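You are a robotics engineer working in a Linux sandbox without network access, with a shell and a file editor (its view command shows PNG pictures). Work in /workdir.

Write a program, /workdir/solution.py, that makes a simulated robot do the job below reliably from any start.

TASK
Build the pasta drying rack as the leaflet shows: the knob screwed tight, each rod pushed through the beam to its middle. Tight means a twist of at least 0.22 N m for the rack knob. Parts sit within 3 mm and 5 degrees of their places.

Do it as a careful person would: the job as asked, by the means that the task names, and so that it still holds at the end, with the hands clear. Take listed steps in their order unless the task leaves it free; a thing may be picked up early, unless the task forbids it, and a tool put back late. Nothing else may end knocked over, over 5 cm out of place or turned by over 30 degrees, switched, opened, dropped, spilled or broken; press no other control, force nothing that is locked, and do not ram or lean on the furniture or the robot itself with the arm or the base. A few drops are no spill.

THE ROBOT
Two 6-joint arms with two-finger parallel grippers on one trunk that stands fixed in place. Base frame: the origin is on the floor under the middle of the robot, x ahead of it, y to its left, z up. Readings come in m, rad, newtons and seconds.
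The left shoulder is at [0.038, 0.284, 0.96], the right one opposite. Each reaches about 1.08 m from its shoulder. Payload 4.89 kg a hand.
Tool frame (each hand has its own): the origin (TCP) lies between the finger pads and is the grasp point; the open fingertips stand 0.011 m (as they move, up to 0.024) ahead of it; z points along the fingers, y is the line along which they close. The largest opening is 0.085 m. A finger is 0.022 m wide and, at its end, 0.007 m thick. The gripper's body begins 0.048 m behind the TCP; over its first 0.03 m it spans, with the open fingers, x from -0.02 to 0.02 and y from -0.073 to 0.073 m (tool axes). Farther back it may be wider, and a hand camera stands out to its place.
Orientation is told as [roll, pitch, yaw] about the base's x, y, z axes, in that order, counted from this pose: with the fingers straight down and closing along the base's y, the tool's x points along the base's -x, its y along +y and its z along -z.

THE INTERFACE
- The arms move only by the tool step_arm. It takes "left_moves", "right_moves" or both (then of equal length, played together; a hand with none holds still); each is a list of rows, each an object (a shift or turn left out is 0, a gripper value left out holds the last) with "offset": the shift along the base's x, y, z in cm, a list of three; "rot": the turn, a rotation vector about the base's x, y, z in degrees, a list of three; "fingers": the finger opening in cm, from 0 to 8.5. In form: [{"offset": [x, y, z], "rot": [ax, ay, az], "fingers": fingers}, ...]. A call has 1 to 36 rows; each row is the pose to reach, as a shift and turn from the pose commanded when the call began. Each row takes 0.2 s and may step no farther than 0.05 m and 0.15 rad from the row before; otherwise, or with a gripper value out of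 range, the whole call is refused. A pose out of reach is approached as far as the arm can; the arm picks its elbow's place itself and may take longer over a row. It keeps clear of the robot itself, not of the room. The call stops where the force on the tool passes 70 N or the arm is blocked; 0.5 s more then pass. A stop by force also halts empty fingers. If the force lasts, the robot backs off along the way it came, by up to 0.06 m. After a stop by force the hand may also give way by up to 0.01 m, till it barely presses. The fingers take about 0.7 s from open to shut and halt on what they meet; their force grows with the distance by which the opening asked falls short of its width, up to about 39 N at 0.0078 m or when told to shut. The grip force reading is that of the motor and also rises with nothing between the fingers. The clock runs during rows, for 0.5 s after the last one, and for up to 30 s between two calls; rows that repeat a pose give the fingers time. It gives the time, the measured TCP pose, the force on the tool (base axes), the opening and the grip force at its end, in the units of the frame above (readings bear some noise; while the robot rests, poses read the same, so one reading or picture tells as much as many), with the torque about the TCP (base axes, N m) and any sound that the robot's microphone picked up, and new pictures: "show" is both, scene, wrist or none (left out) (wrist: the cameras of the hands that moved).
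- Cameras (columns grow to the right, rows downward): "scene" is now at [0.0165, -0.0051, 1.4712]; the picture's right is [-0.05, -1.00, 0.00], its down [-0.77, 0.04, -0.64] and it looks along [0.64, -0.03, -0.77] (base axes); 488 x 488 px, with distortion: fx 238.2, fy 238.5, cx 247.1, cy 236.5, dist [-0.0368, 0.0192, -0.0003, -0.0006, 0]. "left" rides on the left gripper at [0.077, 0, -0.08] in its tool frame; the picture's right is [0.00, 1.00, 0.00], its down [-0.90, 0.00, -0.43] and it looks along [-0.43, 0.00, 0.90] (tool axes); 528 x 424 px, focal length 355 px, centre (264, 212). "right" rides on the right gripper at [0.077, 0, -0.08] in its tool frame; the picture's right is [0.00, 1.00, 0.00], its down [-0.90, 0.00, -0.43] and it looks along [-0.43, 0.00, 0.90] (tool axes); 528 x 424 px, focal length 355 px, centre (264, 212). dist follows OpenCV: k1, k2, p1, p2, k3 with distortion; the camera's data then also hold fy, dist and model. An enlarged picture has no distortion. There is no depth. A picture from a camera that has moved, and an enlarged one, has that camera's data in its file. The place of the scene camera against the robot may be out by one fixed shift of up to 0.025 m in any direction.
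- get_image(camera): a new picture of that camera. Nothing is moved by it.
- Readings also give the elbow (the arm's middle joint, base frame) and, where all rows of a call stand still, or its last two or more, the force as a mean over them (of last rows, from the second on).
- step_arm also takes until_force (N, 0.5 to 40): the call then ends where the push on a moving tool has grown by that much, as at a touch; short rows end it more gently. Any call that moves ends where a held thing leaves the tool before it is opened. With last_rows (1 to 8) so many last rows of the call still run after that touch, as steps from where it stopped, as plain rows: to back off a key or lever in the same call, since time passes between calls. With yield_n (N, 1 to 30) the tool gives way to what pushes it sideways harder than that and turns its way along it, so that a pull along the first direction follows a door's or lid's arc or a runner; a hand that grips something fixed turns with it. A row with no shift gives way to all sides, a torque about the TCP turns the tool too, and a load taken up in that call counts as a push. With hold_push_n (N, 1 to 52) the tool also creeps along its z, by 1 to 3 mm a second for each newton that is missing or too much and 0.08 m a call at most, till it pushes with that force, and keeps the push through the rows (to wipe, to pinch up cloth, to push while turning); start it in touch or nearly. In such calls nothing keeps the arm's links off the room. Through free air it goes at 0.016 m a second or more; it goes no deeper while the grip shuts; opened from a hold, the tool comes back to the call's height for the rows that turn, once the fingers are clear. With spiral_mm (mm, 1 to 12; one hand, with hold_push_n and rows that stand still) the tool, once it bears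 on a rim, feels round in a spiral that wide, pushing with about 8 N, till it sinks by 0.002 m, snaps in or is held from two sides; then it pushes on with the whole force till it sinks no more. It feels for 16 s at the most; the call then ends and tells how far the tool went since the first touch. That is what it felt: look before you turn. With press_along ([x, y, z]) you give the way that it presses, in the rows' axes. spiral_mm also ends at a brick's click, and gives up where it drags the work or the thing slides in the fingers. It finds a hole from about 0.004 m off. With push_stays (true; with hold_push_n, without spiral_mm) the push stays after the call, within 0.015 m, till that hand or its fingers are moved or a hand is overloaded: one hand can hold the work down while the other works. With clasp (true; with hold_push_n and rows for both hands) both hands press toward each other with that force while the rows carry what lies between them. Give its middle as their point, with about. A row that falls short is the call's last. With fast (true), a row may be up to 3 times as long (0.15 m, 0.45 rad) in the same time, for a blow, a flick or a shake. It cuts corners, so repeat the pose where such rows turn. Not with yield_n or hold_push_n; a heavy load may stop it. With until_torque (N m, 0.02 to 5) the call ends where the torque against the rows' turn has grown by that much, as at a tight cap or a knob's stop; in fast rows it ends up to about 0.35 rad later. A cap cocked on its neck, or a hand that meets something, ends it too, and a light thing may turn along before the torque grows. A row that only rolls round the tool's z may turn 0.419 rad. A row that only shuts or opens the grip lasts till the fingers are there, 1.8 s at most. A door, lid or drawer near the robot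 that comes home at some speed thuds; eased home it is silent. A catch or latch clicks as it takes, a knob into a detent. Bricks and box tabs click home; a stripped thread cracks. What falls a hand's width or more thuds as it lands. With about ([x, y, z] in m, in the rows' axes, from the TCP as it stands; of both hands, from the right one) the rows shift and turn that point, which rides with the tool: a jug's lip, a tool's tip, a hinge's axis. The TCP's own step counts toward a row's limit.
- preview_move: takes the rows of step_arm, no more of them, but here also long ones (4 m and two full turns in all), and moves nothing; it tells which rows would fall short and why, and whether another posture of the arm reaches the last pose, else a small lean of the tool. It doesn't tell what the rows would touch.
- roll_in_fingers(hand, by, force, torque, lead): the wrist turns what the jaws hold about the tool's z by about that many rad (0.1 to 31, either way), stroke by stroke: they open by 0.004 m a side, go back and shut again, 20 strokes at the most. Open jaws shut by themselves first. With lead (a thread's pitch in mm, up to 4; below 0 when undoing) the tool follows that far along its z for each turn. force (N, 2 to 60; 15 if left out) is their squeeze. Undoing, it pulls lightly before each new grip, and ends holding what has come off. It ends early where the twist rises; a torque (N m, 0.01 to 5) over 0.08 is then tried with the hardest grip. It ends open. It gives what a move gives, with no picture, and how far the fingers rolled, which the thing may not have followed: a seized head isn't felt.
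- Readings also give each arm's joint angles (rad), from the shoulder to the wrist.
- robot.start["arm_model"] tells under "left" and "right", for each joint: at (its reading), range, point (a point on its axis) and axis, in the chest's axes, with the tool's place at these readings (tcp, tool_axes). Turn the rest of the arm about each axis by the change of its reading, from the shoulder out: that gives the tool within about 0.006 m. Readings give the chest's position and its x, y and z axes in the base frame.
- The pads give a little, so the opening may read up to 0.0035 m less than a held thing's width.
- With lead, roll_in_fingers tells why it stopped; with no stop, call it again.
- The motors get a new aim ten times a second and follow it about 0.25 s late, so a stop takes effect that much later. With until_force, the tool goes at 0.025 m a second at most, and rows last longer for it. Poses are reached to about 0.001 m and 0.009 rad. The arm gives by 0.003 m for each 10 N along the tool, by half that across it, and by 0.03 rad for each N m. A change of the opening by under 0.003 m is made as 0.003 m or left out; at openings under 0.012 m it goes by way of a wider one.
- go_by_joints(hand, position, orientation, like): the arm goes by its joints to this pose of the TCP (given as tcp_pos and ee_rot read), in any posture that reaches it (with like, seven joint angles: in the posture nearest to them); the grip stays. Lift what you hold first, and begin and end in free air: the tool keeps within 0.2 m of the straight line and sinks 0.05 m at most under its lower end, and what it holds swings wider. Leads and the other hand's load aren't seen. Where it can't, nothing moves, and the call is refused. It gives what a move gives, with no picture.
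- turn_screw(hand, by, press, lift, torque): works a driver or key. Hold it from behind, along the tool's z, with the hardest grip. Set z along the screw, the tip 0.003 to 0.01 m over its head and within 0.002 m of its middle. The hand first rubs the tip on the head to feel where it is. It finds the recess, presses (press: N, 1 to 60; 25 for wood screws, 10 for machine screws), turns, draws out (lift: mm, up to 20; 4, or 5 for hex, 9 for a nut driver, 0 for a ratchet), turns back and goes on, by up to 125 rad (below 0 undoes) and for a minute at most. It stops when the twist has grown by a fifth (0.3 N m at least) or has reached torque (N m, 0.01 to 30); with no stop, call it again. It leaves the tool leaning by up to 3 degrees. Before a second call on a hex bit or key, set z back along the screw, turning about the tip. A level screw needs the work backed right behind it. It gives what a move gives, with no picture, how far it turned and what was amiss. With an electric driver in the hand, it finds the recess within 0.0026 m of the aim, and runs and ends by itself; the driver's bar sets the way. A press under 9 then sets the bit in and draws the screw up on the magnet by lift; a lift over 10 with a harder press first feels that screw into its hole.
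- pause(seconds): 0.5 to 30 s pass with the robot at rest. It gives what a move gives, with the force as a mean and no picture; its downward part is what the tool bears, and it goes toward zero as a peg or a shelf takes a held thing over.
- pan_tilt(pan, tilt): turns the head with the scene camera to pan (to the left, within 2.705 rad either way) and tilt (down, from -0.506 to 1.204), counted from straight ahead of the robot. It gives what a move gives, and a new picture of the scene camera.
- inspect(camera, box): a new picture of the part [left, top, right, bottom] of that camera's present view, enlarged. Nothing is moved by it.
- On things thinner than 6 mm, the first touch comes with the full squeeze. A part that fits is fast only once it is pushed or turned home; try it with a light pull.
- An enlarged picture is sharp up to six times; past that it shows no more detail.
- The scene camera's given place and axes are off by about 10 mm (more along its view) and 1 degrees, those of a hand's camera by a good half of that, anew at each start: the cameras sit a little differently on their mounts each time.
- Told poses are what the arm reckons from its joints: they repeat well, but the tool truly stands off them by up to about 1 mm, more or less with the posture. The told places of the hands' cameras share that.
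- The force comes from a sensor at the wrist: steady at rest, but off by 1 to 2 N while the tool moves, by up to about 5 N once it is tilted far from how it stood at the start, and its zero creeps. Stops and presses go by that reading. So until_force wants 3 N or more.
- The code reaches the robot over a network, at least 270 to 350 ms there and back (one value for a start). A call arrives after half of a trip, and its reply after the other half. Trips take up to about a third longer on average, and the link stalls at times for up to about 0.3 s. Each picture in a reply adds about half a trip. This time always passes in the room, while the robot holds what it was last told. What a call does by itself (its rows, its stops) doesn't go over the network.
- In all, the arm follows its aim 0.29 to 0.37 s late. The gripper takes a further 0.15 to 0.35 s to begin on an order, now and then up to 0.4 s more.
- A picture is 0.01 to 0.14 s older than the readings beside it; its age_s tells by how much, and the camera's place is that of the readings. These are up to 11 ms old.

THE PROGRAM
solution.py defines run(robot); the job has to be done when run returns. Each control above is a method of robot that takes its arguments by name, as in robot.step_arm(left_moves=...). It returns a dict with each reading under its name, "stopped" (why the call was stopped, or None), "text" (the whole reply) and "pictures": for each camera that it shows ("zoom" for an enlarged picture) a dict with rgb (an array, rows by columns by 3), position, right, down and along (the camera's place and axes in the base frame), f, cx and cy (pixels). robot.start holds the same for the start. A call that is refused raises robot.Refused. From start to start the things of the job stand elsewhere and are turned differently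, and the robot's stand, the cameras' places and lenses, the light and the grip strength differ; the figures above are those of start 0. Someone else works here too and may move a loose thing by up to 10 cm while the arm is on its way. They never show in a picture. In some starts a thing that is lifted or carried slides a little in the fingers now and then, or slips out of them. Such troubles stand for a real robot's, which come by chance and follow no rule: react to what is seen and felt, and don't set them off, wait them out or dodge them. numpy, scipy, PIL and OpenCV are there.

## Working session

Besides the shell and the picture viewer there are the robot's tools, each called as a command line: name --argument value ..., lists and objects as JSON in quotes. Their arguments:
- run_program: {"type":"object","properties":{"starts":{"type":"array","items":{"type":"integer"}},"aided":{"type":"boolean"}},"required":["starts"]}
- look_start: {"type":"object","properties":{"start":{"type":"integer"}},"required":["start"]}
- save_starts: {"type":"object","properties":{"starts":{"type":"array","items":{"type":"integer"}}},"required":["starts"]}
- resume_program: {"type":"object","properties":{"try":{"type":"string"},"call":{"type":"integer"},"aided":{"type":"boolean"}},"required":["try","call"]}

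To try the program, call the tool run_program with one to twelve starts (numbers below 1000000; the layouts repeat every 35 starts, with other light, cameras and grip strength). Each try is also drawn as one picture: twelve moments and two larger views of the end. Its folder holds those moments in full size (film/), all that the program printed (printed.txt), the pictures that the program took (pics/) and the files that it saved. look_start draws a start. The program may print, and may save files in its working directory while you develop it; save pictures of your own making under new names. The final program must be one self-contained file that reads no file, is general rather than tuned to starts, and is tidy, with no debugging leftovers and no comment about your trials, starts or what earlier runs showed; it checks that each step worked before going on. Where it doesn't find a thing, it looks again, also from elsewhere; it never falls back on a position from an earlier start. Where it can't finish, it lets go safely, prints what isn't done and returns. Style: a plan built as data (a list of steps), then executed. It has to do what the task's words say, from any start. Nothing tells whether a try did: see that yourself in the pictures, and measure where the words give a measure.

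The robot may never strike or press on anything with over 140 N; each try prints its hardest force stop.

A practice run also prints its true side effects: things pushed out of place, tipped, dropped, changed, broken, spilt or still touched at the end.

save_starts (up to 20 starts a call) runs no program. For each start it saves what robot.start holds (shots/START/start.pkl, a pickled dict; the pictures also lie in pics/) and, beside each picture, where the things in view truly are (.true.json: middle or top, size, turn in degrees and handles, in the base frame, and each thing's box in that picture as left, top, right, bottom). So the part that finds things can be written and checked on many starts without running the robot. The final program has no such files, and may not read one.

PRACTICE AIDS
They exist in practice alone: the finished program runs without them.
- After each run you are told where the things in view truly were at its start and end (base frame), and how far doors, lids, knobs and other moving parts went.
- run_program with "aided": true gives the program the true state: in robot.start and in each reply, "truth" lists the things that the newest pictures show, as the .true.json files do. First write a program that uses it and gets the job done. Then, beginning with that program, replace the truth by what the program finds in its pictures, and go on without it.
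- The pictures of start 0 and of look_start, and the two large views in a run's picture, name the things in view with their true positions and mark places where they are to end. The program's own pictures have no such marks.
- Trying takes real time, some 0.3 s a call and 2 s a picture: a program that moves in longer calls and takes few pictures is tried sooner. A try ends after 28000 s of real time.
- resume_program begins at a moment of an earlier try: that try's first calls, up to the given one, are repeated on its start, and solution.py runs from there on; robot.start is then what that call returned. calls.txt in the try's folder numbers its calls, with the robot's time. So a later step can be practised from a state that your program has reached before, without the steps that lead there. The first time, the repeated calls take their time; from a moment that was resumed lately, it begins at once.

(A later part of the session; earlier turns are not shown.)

```bash
cd /workdir/dev; wc -l *.py | tail -60; cat b.sh; cat x_drop.py x_keys.py; cat x_log.py
```

```text
    69 a_geom.py
   227 b_vision.py
    10 build.py
   269 c_parts.py
   112 d_arm.py
    56 devlib.py
    69 dry.py
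   227 e_hand.py
     9 ed.py
   161 f_find.py
   381 g_bench.py
   614 h_steps.py
    37 kin.py
    42 lib0.py
    48 lib1.py
    10 mont.py
    11 pm.py
    29 t_cal.py
    19 t_d1.py
    15 t_d2.py
    25 t_d3.py
    24 t_d4.py
    58 t_dims.py
    11 t_f2.py
    10 t_f3.py
    14 t_f4.py
    34 t_find.py
    53 t_fing.py
    20 t_hold.py
    12 t_ik.py
    19 t_k1.py
    18 t_lay.py
    17 t_p1.py
    45 t_p2.py
    23 t_r1.py
    13 t_r2.py
     3 t_r3.py
     6 t_r4.py
    21 t_r5.py
    20 t_reach.py
    19 t_reach2.py
    29 t_rod.py
    17 t_s1.py
    29 t_s2.py
    23 t_slide.py
    17 t_snap.py
    16 t_sp.py
    11 t_stat.py
    27 t_swing.py
    19 t_top.py
     6 t_v.py
    28 vl.py
    36 x_drop.py
   291 x_exp1.py
     1 x_keys.py
   139 x_log.py
     3 x_run.py
    15 x_survey.py
  3587 total
cd /workdir/dev; python build.py a_geom.py b_vision.py c_parts.py d_arm.py e_hand.py f_find.py g_bench.py h_steps.py "$@"; wc -l ../solution.py; date


# ---- dev: the harness opens the fingers on purpose during some carries, to exercise the recovery
def run(robot, _run2=run):
    key = int(abs(robot.start['left_tcp_pos'][0] * 1e4 + robot.start['right_tcp_pos'][1] * 1e5))
    rng = np.random.default_rng(key + SALT)
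    names = ['base', 'post', 'beam', 'spacer ring', 'knob', 'rod']
    todo = list(rng.choice(names, NDROPS, replace=False, p=np.array(WEIGHTS) / sum(WEIGHTS)))
    rod_turn = int(rng.integers(0, 3))
    log('DROPS', todo, rod_turn)
    play, travel = Hand.play, Hand.travel
    def travel2(self, goal, blocks, opening=None):
        b = DEV['bench']
        if not (self.held and self.held.name in todo and not DEV.get('busy') and (self.held is not ROD or len(b.built) >= 5 + rod_turn)):
            return travel(self, goal, blocks, opening)
        todo.remove(self.held.name)
        got, aim = [], self.aim
        Hand.play = lambda s, tools, opening=None, **o: got.extend(tools)
        try: travel(self, goal, blocks, opening)
        finally: Hand.play = play
        self.aim = aim
        n = int(np.clip(rng.uniform(0.15, 1.15) * len(got), 4, len(got)))
        tools = (got + [got[-1]] * 3)[:n]
        if len(tools) > 26: self.play(tools[:-20]); tools = tools[-20:]
        way = [t @ inv(self.offset) for t in tools]
        rows = [{"offset": (100 * (to[:3, 3] - self.aim[:3, 3])).tolist(), "rot": np.degrees(rotvec(to @ inv(self.aim))).tolist()} for to in way]
        rows[-4]['fingers'] = 100 * (self.held.width + 0.006)
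        self.call('step_arm', **{self.side + '_moves': rows})
        self.aim = self.told
        log('TOSS', self.held.name, 'from', np.round(self.tool[:3, 3], 3))
        self.set_fingers(0)
        self.check_load()
        return travel(self, goal, blocks, opening)
    Hand.travel = travel2
    del PLAN[[s.title for s in PLAN].index('tighten the knob') + (rod_turn + 2 if 'rod' in todo else 0):-1]
    _run2(robot)
SALT, NDROPS, WEIGHTS = 0, 3, (0.5, 1, 2, 1.5, 2, 1)


# ---- dev harness
import pickle, time, os
np.set_printoptions(precision=4, suppress=True, linewidth=200)
DEV = dict(calls=0, pics=0, truth={}, rods=[], bench=None)
KINDS_ = KINDS
def log(*a):
    with open('log.txt', 'a') as f: _print(f"[{DEV['calls']}]", *a, file=f)
def P6(T):
    return 'mm %s deg %s' % (np.round(T[:3, 3] * 1000, 1), np.round(np.degrees(rotvec(T)), 1))
_print = print
def print(*a):
    _print(f"[{DEV['calls']}]", *a); log('PRINT', *a)
_call = Hand.call
def call(self, control, **kw):
    r = _call(self, control, **kw)
    DEV['calls'] += 1
    if control not in ('get_image', 'inspect'):
        opts = ' '.join(f"{k[:11]}={len(v) if 'moves' in k else v}" for k, v in kw.items())
        extra = [l for l in r['text'].split('\n') if not l.startswith(('left_', 'right_', 'clock', 'chest', 'head', 'truth', 'left joints', 'right joints', 'stopped'))]
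        log('   ', control, opts, 't', r.get('clock'), 'at', self.read('tcp_pos'), 'F', self.read('mean force') if control == 'pause' else self.read('wrist_force'), 'M', self.read('torque'), 'o', self.read('opening'), self.read('grip_force'), (r['stopped'] or '')[:110], *extra)
    for t in r.get('truth') or []:
        now = (np.array(t['centre']), t['yaw'], t['tilt'])
        olds = DEV['truth'].setdefault(t['name'], [])
        if not any(norm(o[0] - now[0]) < 0.0015 and abs(wrap(o[1] - now[1])) < 3 and abs(o[2] - now[2]) < 2 for o in olds):
            log('TRUE', t['name'], t['centre'], t['yaw'], t['tilt'])
            DEV['truth'][t['name']] = (olds if t['name'] == 'drying rod' else []) + [now]
    DEV['last'] = r.get('truth')
    return r
Hand.call = call
def draw(view, outline, frame, img, col, scale):
    for p in visible_outline(view, outline, frame)[1]:
        cv2.circle(img, tuple(int(k) for k in np.round(((p + 0.5) * scale - 0.5) * 8)), 6, col, -1, cv2.LINE_AA, 3)
_track = track
def track(outline, views, guess, freedom, reach, moves, carriers=None):
    import sys
    f = _track(outline, views, guess, freedom, reach, moves, carriers)
    v = views[-1]; c = carriers[-1] if carriers else np.eye(4)
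    img = cv2.resize(v.rgb.clip(0, 255).astype(np.uint8), None, fx=1.5, fy=1.5, interpolation=cv2.INTER_CUBIC)
    draw(v, outline, c @ guess, img, (0, 255, 255), 1.5); draw(v, outline, c @ f.pose, img, (255, 0, 255), 1.5)
    DEV['pics'] += 1
    who = sys._getframe(1)
    if who.f_code.co_name in ('sought', '<genexpr>', '<listcomp>'): return f
    what = outline.__name__[:-8]
    name = f"f{DEV['calls']:03d}_{DEV['pics']:03d}_{who.f_code.co_name}_{what[:6].strip()}"
    cv2.imwrite(name + '.jpg', img[..., ::-1])
    log('  fit', name, 'S %.2f W %.2f' % (f.support, f.weakest), f.count, 'moved', P6(inv(guess) @ f.pose), '' if carriers else 'at %s %.1f' % (np.round(f.pose[:3, 3], 4), heading(f.pose[:, 0])))
    return f
_find_grip = find_grip
def find_grip(kind, grip, views):
    f = _find_grip(kind, grip, views); v = views[-1]
    img = cv2.resize(v.rgb.clip(0, 255).astype(np.uint8), None, fx=1.5, fy=1.5, interpolation=cv2.INTER_CUBIC)
    draw(v, kind.outline, v.tool @ grip, img, (0, 255, 255), 1.5); draw(v, kind.outline, v.tool @ f.pose @ grip, img, (255, 0, 255), 1.5)
    DEV['pics'] += 1
    name = f"f{DEV['calls']:03d}_{DEV['pics']:03d}_regard_{kind.name[:6].strip()}"
    cv2.imwrite(name + '.jpg', img[..., ::-1])
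    log('  fit', name, 'S %.2f W %.2f' % (f.support, f.weakest), f.count, 'moved', P6(inv(PINCH) @ f.pose @ PINCH))
    return f
_look = Hand.look
def look(self, points=None):
    v = _look(self, points)
    b = DEV['bench']
    pickle.dump(dict(png=cv2.imencode('.png', v.rgb.astype(np.uint8))[1], f=v.f, cx=v.centre[0] + 0.5, cy=v.centre[1] + 0.5, camera=v.camera, tool=v.tool, opening=self.opening,
                     side=self.side, grip=self.grip, held=self.held and self.held.name, truth=DEV['last'], rack=b.rack, top=b.top, built=[SEATS.index(s) for s in b.built],
                     loose=[(t.kind.name, t.pose) for t in b.loose]), open(f"v{DEV['calls']:03d}.pkl", 'wb'))
    return v
Hand.look = look
_find_mount = find_mount
def find_mount(shots):
    m, s = _find_mount(shots); log('mount S %.2f' % s, P6(inv(NOMINAL_MOUNT) @ m)); return m, s
_attempt = attempt
def attempt(robot, bench, step):
    DEV['bench'] = bench
    if DEV.get('skip'):
        DEV['skip'] -= 1
        return True
    log('STEP', step.title, 't', bench.hands['left'].readings['clock'])
    KN = lambda k: k and k.name
    pickle.dump(dict(step=step.title, top=bench.top, edges=bench.edges, back=bench.back, rack=bench.rack, built=[SEATS.index(s) for s in bench.built],
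                     loose=[(t.kind.name, t.pose) for t in bench.loose], readings={k: v for k, v in bench.hands['left'].readings.items() if k not in ('pictures', 'truth')},
                     hands={s: dict(lens=h.lens and {k: (v.shape if k == 'rgb' else v) for k, v in h.lens.items()}, mount=h.mount, offset=h.offset, aim=h.aim, held=KN(h.held),
                                    grip=h.grip, home=h.home, way_out=h.way_out, steadying=h.steadying) for s, h in bench.hands.items()}), open(f"ck{DEV['calls']:03d}.pkl", 'wb'))
    return _attempt(robot, bench, step)
_stock = Bench.take_stock
def take_stock(self, views):
    m = _stock(self, views)
    log('stock', 'top %.4f' % self.top, 'missing', [k.name for k in KINDS_ if self.lacking(k)], *['%s %s %d;' % (t.kind.name, np.round(t.pose[:3, 3], 3), heading(t.pose[:, 0])) for t in self.loose]); return m
Bench.take_stock = take_stock
_take = take
def take(bench, pick):
    log('take', pick.thing.kind.name, pick.side, 'cost %.1f' % pick.cost, 'opening', pick.grasp.opening, 'spin', P6(pick.spin), 'goal', pick.goal is not None and P6(pick.goal))
    return _take(bench, pick)
_let_go = Hand.let_go
def let_go(self, opening):
    b = DEV['bench']
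    if self.held and b.built and b.built[-1].kind is self.held: log('let go', self.held.name, P6(inv(b.place(b.built[-1])) @ self.tool @ self.grip))
    return _let_go(self, opening)
Hand.let_go = let_go
_Bench = Bench
def restore(robot):
    import zlib, base64
    st = pickle.loads(zlib.decompress(base64.b64decode(STATE)))
    K = {k.name: k for k in (BASE, REST, BEAM, POST, ROD, KNOB, SPACER)}
    class R: start = {**st['readings'], **robot.start}
    b = _Bench(R)
    b.top, b.edges, b.back, b.rack = (st[k] for k in ('top', 'edges', 'back', 'rack'))
    b.built, b.loose = [SEATS[k] for k in st['built']], [Thing(K[n], p) for n, p in st['loose']]
    for s, h in b.hands.items():
        h.__dict__.update(st['hands'][s], robot=robot)
        h.held = K.get(h.held)
        if h.lens: h.lens['rgb'] = np.zeros(h.lens['rgb'], np.uint8)
    DEV['bench'] = b
    return b, [s.title for s in PLAN].index(st['step'])
_run = run
def run(robot):
    global Bench
    if 'STATE' in globals():
        b, k = restore(robot)
        if 'experiment' in globals() and experiment(robot, b) is False: return
        Bench = lambda robot: b
        DEV['skip'] = k
    _run(robot)
_rod_offset = rod_offset
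def rod_offset(views, place):
    o = _rod_offset(views, place); log('rod offset', o and round(o * 1000, 1)); return o

_recognise = recognise
def recognise(kind, views, at, known):
    t = _recognise(kind, views, at, known); imgs = []
    for v in views:
        img = cv2.resize(v.rgb.clip(0, 255).astype(np.uint8), None, fx=1.2, fy=1.2, interpolation=cv2.INTER_CUBIC)
        draw(v, kind.outline, t.pose if t else at, img, (255, 0, 255) if t else (0, 255, 255), 1.2); imgs.append(cv2.resize(img, (634, 509)))
    DEV['pics'] += 1
    name = f"f{DEV['calls']:03d}_{DEV['pics']:03d}_examine_{kind.name[:6].strip()}"
    cv2.imwrite(name + '.jpg', np.hstack(imgs)[..., ::-1])
    m = t and t.blocks()[0].frame
    log('  examine', name, 'at', np.round((at @ kind.blocks[0].frame)[:3, 3], 3), round(heading(at[:, 0])), '->', t and ('mid', np.round(m[:3, 3], 4), 'x', np.round(m[:3, 0], 2), 'z', np.round(m[:3, 2], 2), 'flat', lies_flat(t, DEV['bench'].top)))
    return t
```

```bash
cd /workdir/dev; cat h_steps.py
```

```text
# ---------------------------------------------------------------- handling

def locate(bench, hand, thing, rise=0.0005):
    """Measures a loose thing from close by."""
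    view = hand.look(thing.blocks(0.01)).behind(bench.blocks(thing))
    level = pose(thing.pose[:3, 3]) @ turn(Z, heading(thing.pose[:, 0]))
    own, tilt = inv(level) @ thing.pose, 0.5 if thing.kind is ROD else 0
    pointed = thing.kind.period or abs(own[2, 2]) < 0.9
    fitted = track(moved(thing.kind.outline, own), [view], level, (0.005, 0.005, rise, 0, tilt, 2 if pointed else 0), 0.005,
                   lattice((0.012, 0.002), (0.012, 0.002), None, None, None, (4, 1) if pointed else None))
    if min(fitted.support, fitted.weakest + 0.2) < PLAUSIBLE:
        raise Trouble(f"the {thing.kind.name} isn't where it lay")
    thing.pose = fitted.pose @ own


def examine(bench, kind, at):
    """Looks at a place from two sides. Returns the part that lies there, in whatever attitude, or None."""
    plans = {side: plan_looks(bench, hand, Thing(kind, at)) for side, hand in bench.hands.items()}
    side = min(plans, key=lambda side: plans[side][0])
    if not np.isfinite(plans[side][0]):
        return None
    tall = [b for b in bench.blocks() if corners([b])[:, 2].max() > at[2, 3] + 0.1]
    views = [bench.go(side, tool, OPEN, bench.clutter()).look(placed(at, kind.blocks, 0.03)).behind(tall) for tool in plans[side][1]]
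    return recognise(kind, views, at, bench.things())


def close_on(hand, kind, place, grasp):
    """Lowers the fingers round a part and shuts them."""
    tool = place @ grasp.tool
    hand.way_out = tool @ shift(z=-LIFT)
    hand.in_vain.append(tool)
    if gap(hand.target, tool)[0] > 0.04 or abs(hand.opening - grasp.opening) > 0.003:
        hand.glide(tool @ shift(z=-0.035), opening=grasp.opening)
    if hand.straight(tool, rest=2, until_force=6):
        if gap(hand.tool, tool)[0] > 0.004:
            raise Trouble(f"the fingers met something on their way to the {kind.name}")
        hand.glide(hand.target @ shift(z=-0.001))
    hand.set_fingers(0)
    half = kind.blocks[0].half
    if abs(hand.opening - kind.width * np.abs(grasp.tool[:3, 1]) @ half / half[1]) > 0.003:
        hand.set_fingers(grasp.opening)
        raise Trouble(f"the fingers missed the {kind.name}")
    hand.in_vain.pop()
    miss = (inv(tool) @ hand.tool)[:3, 3]
    hand.held, hand.grip, hand.home = kind, shift(-miss[0], 0, -miss[2]) @ inv(grasp.tool), place


def take(bench, pick):
    """Looks at a thing and picks it up, unless it lies too far off for the planned grasp. If it slides, it is laid back."""
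    thing, planned = pick.thing, pick.thing.pose
    hand = bench.go(pick.side, planned @ pick.spin @ pick.grasp.tool @ shift(z=-HOVER), OPEN)
    bench.loose.remove(thing)
    locate(bench, hand, thing, 0.002 if thing.kind is ROD else 0.0005)
    distance, angle = gap(planned, thing.pose)
    if distance > 0.008 or angle > 4:
        bench.loose.append(thing)
        return False
    close_on(hand, thing.kind, thing.pose @ pick.spin, pick.grasp)
    hand.way_out = shift(z=LIFT) @ hand.target
    hand.glide(hand.way_out, 0.012, rest=1)
    taken = hand.grip
    hand.regard()
    distance, angle = gap(taken, hand.grip)
    if (distance > 0.004 or angle > 6) and thing.pose[2, 2] > 0.9995:
        put(bench, pick.side, hand.home, pick.grasp.opening)
        bench.loose[-1] = thing
        return False
    return True


def put(bench, side, place, opening):
    """Sets the held thing down."""
    def tool(height):
        return shift(z=height) @ place @ inv(hand.grip)

    hand = bench.hands[side]
    bench.go(side, tool(0.05))
    hand.regard()
    hand.way_out = tool(0.05)
    if not hand.straight(tool(0.012), until_force=6):
        hand.straight(tool(-0.01), 0.002, until_force=4)
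    bench.loose.append(Thing(hand.held, place))
    if (hand.tool @ hand.grip)[2, 3] > place[2, 3] + 0.012:
        raise Trouble(f"something lies where the {hand.held.name} is to go")
    hand.let_go(opening)


def lay_down(bench, hand):
    """Lays the held thing back, or on another free spot; if the hand can't set it down flat, just where it is."""
    hand.regard()
    opening = min(OPEN, hand.held.width + 0.014)
    spots, costs = free_spots(bench, hand.held, None, hand.tool[:3, 3])
    if hand.home is not None:
        spots, costs, hand.home = np.vstack([[hand.home], spots]), np.r_[-1, costs], None
    grasp = Grasp(shift(z=0.004) @ inv(hand.grip), opening, 0)
    place = plan_put(hand, grasp, spots, costs, bench.surroundings(None))[1]
    if place is not None:
        put(bench, hand.side, place, opening)
    elif len(spots):
        way = spots[costs.argmin()][:3, 3] - (hand.tool @ hand.grip)[:3, 3]
        bench.go(hand.side, pose(way * (1, 1, 0)) @ hand.target)
        hand.straight(pose((way[2] - 0.02) * Z) @ hand.target, 0.005, until_force=4)
        hand.let_go(opening)


def carry(bench, pick):
    for side in PARKS.keys() - {pick.side}:
        bench.park(side)
    if take(bench, pick):
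        put(bench, pick.side, pick.goal, pick.grasp.opening)


def rehouse(bench, things):
    pick = next(filter(None, (plan_rehouse(bench, thing) for thing in things)), None)
    if not pick:
        raise Trouble(f"neither hand can move the {things[0].kind.name}")
    carry(bench, pick)


def fetch(bench, seat):
    """Takes a part for this seat. Returns the grasp, or None if it first had to be moved or seen anew."""
    if not grasps_into(bench, seat, bench.rack):
        raise Trouble("the rack stands out of reach")
    pick = plan_fetch(bench, seat)
    if not pick:
        return rehouse(bench, due(bench, seat.kind))
    if seat.kind is ROD:
        steady_rack(bench)
    return pick.grasp if take(bench, pick) else None


def regard(bench, seat, *views):
    """Measures how the part for this seat sits in the fingers, and makes sure that it can be brought in so."""
    hand = bench.hands[seat.side]
    if not hand.regard(*views):
        raise Trouble(f"the {seat.kind.name} isn't to be seen in the fingers")
    turned = min(gap(inv(grasp.tool), hand.grip)[1] for grasp in TO_BUILD[seat.kind])
    if turned > 25 or turned > 5 and not serves(bench, seat, bench.rack, inv(hand.grip), hand.opening):
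        raise Trouble(f"the {seat.kind.name} has turned too far in the fingers")


def sight(bench, hand, over, outline, guess):
    """Measures something on top of the rack from both sides of a pose of the tool."""
    views = []
    for side in (1, -1):
        hand.glide(over @ shift(y=side * SIDE_STEP), rest=3)
        view = hand.look(placed(bench.rack, [upright_block(0.025, 0.025, -0.015, 0.065)]))
        views.append(view.behind(hand.load(view.tool, 0.001)))
    fitted = track(outline, views, guess, (0.003, 0.003, 0.003, 0.2, 0.2, 1), 0.003, lattice(*[(0.012, 0.0015)] * 3))
    if fitted.support < PLAUSIBLE:
        raise Trouble("the top of the rack doesn't look as it should")
    return fitted.pose


def aim_at_socket(bench, seat, over):
    hand = bench.hands[seat.side]
    hand.glide(over, rest=3)
    views = [hand.look(), hand.look(placed(bench.place(POST_SEAT), [lying_block(0.015, 0.03, 0.06)]))]
    regard(bench, seat, views[1])
    fitted = track(BASE.outline, [view.behind(hand.load(view.tool, 0.001)) for view in views], bench.place(BASE_SEAT),
                   (0.003, 0.003, 0.002, 0.2, 0.2, 1), 0.003, lattice((0.012, 0.002), (0.012, 0.002)))
    if fitted.support < PLAUSIBLE:
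        raise Trouble("the base isn't where it stood")
    bench.rack = fitted.pose @ inv(BASE_SEAT.pose)


def aim_at_stud(bench, seat, over):
    hand = bench.hands[seat.side]
    bench.rack = sight(bench, hand, over, rack_outline(bench.built), bench.rack)
    hand.glide(over, rest=2)
    regard(bench, seat)


def lower(bench, seat):
    """Brings the held part over its seat and lowers it till it is home; where it catches, it aims anew."""
    def tool(height, aside=(0, 0)):
        return bench.rack @ shift(*aside, height) @ seat.pose @ inv(hand.grip)

    def height():
        return (inv(bench.rack) @ hand.tool @ hand.grip - seat.pose)[2, 3]

    hand, over = bench.hands[seat.side], seat.entry + seat.hover
    bench.go(seat.side, tool(over + 0.03) if seat is POST_SEAT else tool(over) @ shift(0, SIDE_STEP, -0.005))
    regard(bench, seat)
    for aside in 0.001 * np.array([(0, 0), (0, 0), (1, 0), (-1, 0), (0, 1), (0, -1), (2, 0), (-2, 0)]):
        (aim_at_socket if seat is POST_SEAT else aim_at_stud)(bench, seat, tool(over))
        hand.way_out = tool(over)
        hand.settle(tool(seat.entry + 0.003, aside), hand.grip[:3, 3], -Z)
        hand.straight(tool(-0.005, aside), 0.003, until_force=5)
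        if seat.rest + 0.0015 < height() < seat.entry - 0.01:
            hand.straight(tool(-0.008, aside), 0.002, until_force=12)
        if seat is BEAM_SEAT:
            hand.regard(hand.look().behind(POST_SEAT.blocks(bench.rack, 0.002)[1:]))
        if height() < seat.rest + seat.drop:
            return
        hand.glide(tool(over), 0.005)
    raise Trouble(f"the {seat.kind.name} doesn't go home")


def run_down(hand):
    """Screws the knob down till the twist rises, and draws the fingers back."""
    hand.held = None
    for _ in range(4):
        if hand.call("roll_in_fingers", hand=hand.side, by=25, lead=1.0, force=15, torque=0.08)["stopped"]:
            break
    hand.aim = hand.told
    hand.let_go(0.055)


TIGHT = 0.33   # N m; half as much again as is asked for
STEADYING_PUSH = 15   # N; keeps the rack from turning on the table


def wring(hand):
    """Turns the gripped knob in small steps till the twist says that it is tight."""
    def step(degrees, push=STEADYING_PUSH):
        hand.call("step_arm", **{f"{hand.side}_moves": [{"rot": [0, 0, -degrees]}] * 3}, hold_push_n=push)
        return float(hand.read("torque")[2])

    zero = (step(0) + step(0)) / 2
    twists, turned = [0.0, 0.0], 0.0
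    while np.mean(twists[-2:]) < TIGHT and turned < 75:
        degrees = float(np.clip((TIGHT - max(twists)) / 0.03, 1.5, 8))
        turned += degrees
        twists.append(step(degrees) - zero)
    step(-1.5, 1)
    hand.aim = hand.told
    return np.mean(twists[-2:]) >= TIGHT


def find_beam(bench, view, freedom=(0.005, 0.005, 0.002, 0.5, 0.5, 2), reach=0.005, least=-1):
    """Measures where the rack stands. A view with no more than the least count of points on the beam is passed over."""
    view = view.behind([b for seat in bench.built[3:] for b in seat.blocks(bench.rack, 0.001)])
    moves = lattice(*[(4 * spread, 0.002) if spread else None for spread in freedom[:2]], None, None, None, (3 * freedom[5], 1.5))
    fitted = track(BEAM.outline, [view], bench.place(BEAM_SEAT), freedom, reach, moves)
    if fitted.support > PLAUSIBLE:
        bench.rack = fitted.pose @ inv(BEAM_SEAT.pose)
    elif fitted.count > least:
        raise Trouble("the beam isn't where it was")


def steady_rack(bench):
    """The left hand takes hold of the post, so that the rack doesn't give way to the rods."""
    if bench.hands["left"].steadying:
        return
    find_beam(bench, bench.go("left", bench.rack @ TOP_VIEW, OPEN).look())
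    hold = bench.rack @ STEADY_HOLD
    hand = bench.go("left", hold @ shift(z=-HOVER), 0.06)
    hand.way_out = hand.target
    if hand.straight(hold, 0.005, rest=2, until_force=3):
        raise Trouble("the fingers met something on their way to the post")
    hand.steadying = True
    hand.set_fingers(0)
    if abs(hand.opening - POST.width) > 0.003:
        raise Trouble("the fingers missed the post")


def thread(bench, seat):
    """Aims the held rod at its hole and pushes it in as far as the fingers allow. Returns where its middle then is."""
    def tool(along, up=0.0):
        return bench.place(seat) @ shift(along, 0, up) @ inv(hand.grip)

    hand, touch = bench.hands[seat.side], -ROD_HALF - BEAM_SIDE
    over_beam = [b for other in bench.built if other.kind in (BEAM, ROD) for b in other.blocks(shift(z=SAG) @ bench.rack)]
    bench.go(seat.side, tool(*ROD_WAY[0]), avoid=over_beam)
    for _ in range(4):
        above = hand.look()
        regard(bench, seat, above)
        find_beam(bench, above.behind(hand.load(above.tool, 0.001)))
        hand.glide([tool(*station) for station in ROD_WAY], rest=3)
        hand.way_out = tool(*ROD_WAY[2])
        whole, near = hand.look(), hand.look(placed(bench.place(seat), [block((-0.04, -0.015, -0.015), (0, 0.015, 0.015))]))
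        aimed = hand.grip
        if hand.regard(whole, near) and gap(aimed, hand.grip)[1] < 1:
            find_beam(bench, near.behind(hand.load(near.tool, 0.0005)), (0.002, 0, 0.002, 0, 0, 0), 0.002, 20)
            hand.way_out = tool(ROD_WAY[2][0])
            hand.settle(tool(touch - 0.004), apply(hand.grip, ROD_HALF * X), bench.place(seat)[:3, 0])
            if not hand.straight(tool(touch + 0.012), 0.003, until_force=5):
                hand.straight(tool(-STAND_OFF), 0.005, rest=2, until_force=10)
                offset = (inv(bench.place(seat)) @ hand.tool @ hand.grip)[0, 3]
                if offset > -STAND_OFF - 0.008:
                    return offset
        hand.glide(hand.way_out, 0.008, rest=2)
        hand.way_out = None
        regard(bench, seat)
        hand.glide([tool(*station) for station in ROD_WAY[1::-1]], rest=3)
    raise Trouble("the rod doesn't go into its hole")


def droop(offset):
    """How a rod tips in its hole: by all the play, once its middle is out of the beam."""
    return turn(Y, np.degrees(PLAY / BEAM_SIDE) * np.sign(offset) * (abs(offset) > BEAM_SIDE))


def rod_offset(views, place):
    """How far the rod in this hole stands off its middle, or None if the views show no rod there."""
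    def trial(offset):
        fitted = fit(moved(ROD.outline, shift(offset, 0, -PLAY)), views, place @ droop(offset), (0.01, 0, 0, 0, 0.3, 0.7), 0.003)
        return fitted.support + fitted.weakest, offset + (inv(place) @ fitted.pose)[0, 3]

    merit, offset = max(trial(offset) for offset in np.r_[-0.12:0.121:0.005, -0.012:0.0121:0.002])
    return offset if merit > 1.3 else None


def rod_offsets(bench, seats, lookout):
    view = bench.go("right", lookout @ ROD_VIEW, OPEN).look()
    find_beam(bench, view)
    return [rod_offset([view.behind(bench.blocks(seat))], bench.place(seat)) for seat in seats]


def centre(bench, seat, offset):
    """Takes a rod near its end, holds it level so that it doesn't bind, and slides it to its middle."""
    steady_rack(bench)
    grasp, hold = TO_BUILD[ROD][0], max(-0.1, -0.16 - offset)
    place = bench.place(seat) @ droop(offset) @ shift(x=offset + hold)
    hand = bench.go(seat.side, place @ grasp.tool @ shift(z=-0.035), grasp.opening)
    close_on(hand, ROD, place, grasp)
    hand.held = None
    level, home = (bench.place(seat) @ shift(x=hold + x) @ inv(hand.grip) for x in (offset, 0))
    hand.straight([level] * 3 + [home], 0.003, rest=2, until_force=5)
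    hand.let_go(grasp.opening)


# ---------------------------------------------------------------- the steps
# Each returns True once it has found its work done; else it is called again.

LOOKOUTS = [[("right", (0.76, -0.33, 1.14), 0, 0), ("left", (0.76, 0.33, 1.14), 0, 0), ("left", (0.72, 0.03, 1.14), 0, 0)],
            [("left", (0.6, 0.3, 1.14), -20, 0), ("left", (0.85, 0.35, 1.1), -40, -10),
             ("right", (0.6, -0.25, 1.14), 20, 0), ("right", (0.85, -0.2, 1.12), 40, -10)]]
OFF_MIDDLE = 0.0015


def free_hands(bench):
    """Draws back from close work and lays down what is still held."""
    for side in ("right", "left"):
        hand = bench.hands[side]
        if hand.steadying:
            hand.let_go(0.06)
        way_out, hand.way_out = hand.way_out, None
        if hand.held:
            hand.set_fingers(0)
            hand.check_load()
        if way_out is not None:
            hand.straight(way_out, 0.008)
        if hand.held:
            lay_down(bench, hand)
    return True


def calibrate(bench, side):
    y = np.sign(PARKS[side][1, 3])
    places = [hand_pose((0.7, 0.5 * y, 0.9), 0, 20), hand_pose((0.65, 0.25 * y, 0.9), 0, 20), hand_pose((0.45, 0.4 * y, 1.0), 0, 20)]
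    if not any(bench.go(side, tool, avoid=bench.clutter()).calibrate() for tool in places):
        raise Trouble(f"the {side} camera doesn't make out its fingers")
    return True


def check_seat(bench, seat):
    """Sees whether a part that was lost on its way has fallen into its seat, or lies by it."""
    if seat.kind is ROD:
        bench.built += [seat] * (rod_offsets(bench, [seat], bench.place(seat)) != [None])
        return
    thing = examine(bench, seat.kind, bench.place(seat))
    if thing:
        off, axis = inv(bench.place(seat)) @ thing.pose, 0 if seat.kind.period else 2
        if norm(off[:3, 3]) < seat.rest + 0.004 and off[axis, axis] > (0.998 if seat.kind.period else 0.98):
            bench.built.append(seat)
        else:
            bench.loose.append(thing)


def search(bench, kind, views, formerly, tried):
    """Examines the places where a lost thing may be till it is found."""
    scene = kind, views, bench.top, bench.edges, bench.things()
    places = [thing.pose for thing in find(*scene, bench.lacking(kind))]
    places += [flattened(thing, bench.top) for thing in formerly if thing.kind is kind and thing not in bench.loose]
    for at in places + suspects(*scene):
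        if bench.lacking(kind) and not any(other.kind is kind and np.less(gap(other.pose, at), (0.012, 4)).all() for other in tried):
            tried.append(Thing(kind, at))
            thing = examine(bench, kind, at)
            if thing:
                bench.note(Thing(kind, flattened(thing, bench.top)) if lies_flat(thing, bench.top) else thing)


def survey(bench):
    def lost():
        return [kind for kind in KINDS if kind is not REST and bench.lacking(kind)]

    views, tried, formerly = [], [], bench.loose
    for lookouts in LOOKOUTS:
        views += [bench.go(side, hand_pose(*view), OPEN, bench.clutter()).look() for side, *view in lookouts]
        bench.take_stock(views)
        for seat in bench.open_seats()[:1] if bench.built and not tried else []:
            if seat.kind in lost():
                check_seat(bench, seat)
        for kind in lost():
            search(bench, kind, views, formerly, tried)
        if bench.strays() or not lost():
            break
    else:
        raise Trouble(f"not to be found: {', '.join(kind.name for kind in lost())}")
    if bench.built == [BASE_SEAT]:
        bench.loose, bench.built = bench.things(), []
    return True


def tidy(bench):
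    strays = bench.strays()
    if strays:
        pick = next(filter(None, (plan_right(bench, thing) for thing in strays)), None)
        if not pick:
            raise Trouble(f"neither hand gets at the fallen {strays[0].kind.name}")
        carry(bench, pick)
        survey(bench)
    return not strays


def gauge(bench):
    (base,) = bench.lying(BASE)
    pick = cheapest(plan_take(bench, side, base, grasp, bench.surroundings(base)) for side in PARKS for grasp in TO_CARRY[BASE])
    if not pick:
        raise Trouble("neither hand reaches the base")
    locate(bench, bench.go(pick.side, base.pose @ pick.spin @ pick.grasp.tool @ shift(z=-HOVER), OPEN), base, 0.005)
    change, bench.top = base.pose[2, 3] - bench.top, base.pose[2, 3]
    for thing in bench.loose:
        if thing is not base:
            thing.pose = shift(z=change) @ thing.pose
    return True


def choose_site(bench):
    """Where the left hand reaches the top of the rack and the right one its holes: where the base is, if that will do."""
    def good(site):
        return workable(bench, site @ inv(BASE_SEAT.pose))

    if bench.built:
        return True
    (base,) = bench.lying(BASE)
    grid = lattice((0.09, 0.015), (0.15, 0.015), None, None, None, (30, 10))
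    costs = norm(grid[:, :3, 3], axis=1) / 0.05 + np.abs(grid[:, 1, 0]) * 3
    sites = shift(0.76, 0.06, bench.top) @ grid[np.argsort(costs)] @ turn(Z, -45)
    footprints = carried(sites, fill(BASE.blocks, 0.03))
    fixed = [b for thing in bench.lying(REST) + bench.lying(ROD) for b in thing.blocks()]
    sites = sites[(bench.inside(footprints) > 0) & (clearance(footprints, fixed) > 0.03)]
    here = [site for site in base.pose @ spins(BASE)[0] if abs(wrap(heading(site[:, 0]) + 45)) < 35 and good(site)]
    site = next(iter(here), None) if here else next((s for s in sites if good(shift(x=0.01) @ s) and good(s)), None)
    if site is None:
        raise Trouble("there is no site for the rack within reach")
    bench.rack = site @ inv(BASE_SEAT.pose)
    return True


def on_site(bench):
    return bench.built or gap(bench.rack_on(bench.lying(BASE)[0].pose), bench.rack)[0] < 0.008


def clear_site(bench):
    in_the_way = [thing for thing in bench.loose if thing.kind not in (BASE, REST)
                  and clearance(fill(thing.blocks()), BASE_SEAT.blocks(bench.rack)) < 0.02]
    if on_site(bench) or not in_the_way:
        return True
    rehouse(bench, in_the_way)
    return False


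def place_base(bench):
    if bench.built:
        return True
    if not on_site(bench):
        (base,) = bench.lying(BASE)
        pick = plan_carry(bench, base, bench.place(BASE_SEAT) @ spins(BASE)[0], np.zeros(4))
        if not pick:
            spots, costs = free_spots(bench, BASE, base, bench.rack[:3, 3])
            pick = plan_carry(bench, base, spots, costs) if len(spots) else None
        if not pick:
            raise Trouble("neither hand can move the base")
        carry(bench, pick)
        locate(bench, bench.hands[pick.side], bench.lying(BASE)[0])
        return False
    (base,) = bench.lying(BASE)
    bench.loose.remove(base)
    bench.rack, bench.built = bench.rack_on(base.pose), [BASE_SEAT]
    return True


def lay_out(bench):
    """Lays the parts for the post and its top where the left hand can take them beside the growing rack."""
    awkward = [thing for seat in before(ROD_SEATS[0]) if seat not in bench.built and not plan_fetch(bench, seat)
               for thing in bench.lying(seat.kind)]
    pick = next(filter(None, (plan_rehouse(bench, thing) for thing in awkward)), None)
    if pick:
        carry(bench, pick)
    return not pick


def mount(bench, seat):
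    if seat in bench.built:
        return True
    grasp, hand = fetch(bench, seat), bench.hands[seat.side]
    if not grasp:
        return False
    lower(bench, seat)
    bench.built.append(seat)
    if seat is KNOB_SEAT and norm(hand.grip[:2, 3]) < 0.001 and norm(hand.grip[:2, 2]) < 0.03:
        run_down(hand)
    else:
        hand.let_go(grasp.opening + 0.008)
    return True


def tighten(bench, seat):
    grasp = TO_BUILD[KNOB][0]
    over = shift(z=0.035) @ bench.place(seat) @ grasp.tool
    hand = bench.go(seat.side, over @ shift(y=SIDE_STEP), OPEN)
    knob = pose(sight(bench, hand, over, KNOB.outline, bench.place(seat))[:3, 3], bench.place(seat)[:3, :3])
    hand.glide(over)
    close_on(hand, KNOB, knob, grasp)
    if knob[2, 3] > bench.place(seat)[2, 3] + 0.0025:
        run_down(hand)
        return False
    hand.held = None
    tight = wring(hand)
    hand.let_go(grasp.opening)
    return tight


def push_rod(bench, seat):
    if seat not in bench.built:
        grasp = fetch(bench, seat)
        if not grasp:
            return False
        offset = thread(bench, seat)
        bench.built.append(seat)
        bench.hands[seat.side].let_go(grasp.opening)
        centre(bench, seat, offset)
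    (offset,) = rod_offsets(bench, [seat], bench.place(seat))
    if offset is None:
        (offset,) = rod_offsets(bench, [seat], bench.place(seat) @ shift(-0.04, 0, 0.05))
    if offset is None:
        bench.built.remove(seat)
        raise Trouble("a rod isn't in its hole")
    if abs(offset) > OFF_MIDDLE:
        centre(bench, seat, offset)
    return abs(offset) <= OFF_MIDDLE


def check_rods(bench):
    offsets = rod_offsets(bench, ROD_SEATS, bench.rack @ turn(Z, 90) @ shift(-0.02, 0, 0.05))
    doubtful = [seat for seat, offset in zip(ROD_SEATS, offsets) if offset is None or abs(offset) > OFF_MIDDLE + 0.0005]
    return all([push_rod(bench, seat) for seat in doubtful])


def park(bench):
    for side in ("right", "left"):
        bench.park(side)
    return True


# ---------------------------------------------------------------- the plan

Step = namedtuple("Step", "title action arguments renewed", defaults=((), False))   # renewed: done anew after any trouble

PLAN = [
    Step("free the hands", free_hands, renewed=True),
    Step("find how the left camera sits", calibrate, ["left"]),
    Step("find how the right camera sits", calibrate, ["right"]),
    Step("find the parts", survey, renewed=True),
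    Step("set right what has fallen", tidy, renewed=True),
    Step("measure the table's height", gauge),
    Step("choose a site for the rack", choose_site, renewed=True),
    Step("clear the site", clear_site, renewed=True),
    Step("set the base on the site", place_base, renewed=True),
    Step("lay the parts ready", lay_out, renewed=True),
    Step("stand the post in the socket", mount, [POST_SEAT]),
    Step("lay the beam on the post", mount, [BEAM_SEAT]),
    Step("put the spacer ring on the stud", mount, [SPACER_SEAT]),
    Step("screw the knob on", mount, [KNOB_SEAT]),
    Step("tighten the knob", tighten, [KNOB_SEAT]),
    *[Step(f"push the {which} {pair} rod to its middle", push_rod, [seat])
      for (pair, which), seat in zip(product(("inner", "middle", "outer"), ("first", "second")), ROD_SEATS)],
    Step("check all rods", check_rods),
    Step("take the hands away", park),
]
ROUNDS, PATIENCE = 8, 12   # calls of one step; troubles in all


def attempt(robot, bench, step):
    try:
        if any(step.action(bench, *step.arguments) for _ in range(ROUNDS)):
            return True
        print(f"{step.title}: it doesn't come right")
    except (Trouble, robot.Refused) as trouble:
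        print(f"{step.title}: {trouble}")
    except (ValueError, IndexError, cv2.error) as error:
        print(f"{step.title}: it can't be worked out ({error})")
    return False


def run(robot):
    bench, todo, troubles = Bench(robot), list(PLAN), 0
    while todo and troubles < PATIENCE:
        if attempt(robot, bench, todo[0]):
            todo.pop(0)
        else:
            troubles += 1
            todo = [step for step in PLAN if step in todo or step.renewed]
    if not todo:
        print("The rack is built.")
        return
    for step in (PLAN[0], PLAN[-1]):
        any(attempt(robot, bench, step) for _ in range(3))
    print("Not done:", "; ".join(step.title for step in todo if not step.renewed))
```

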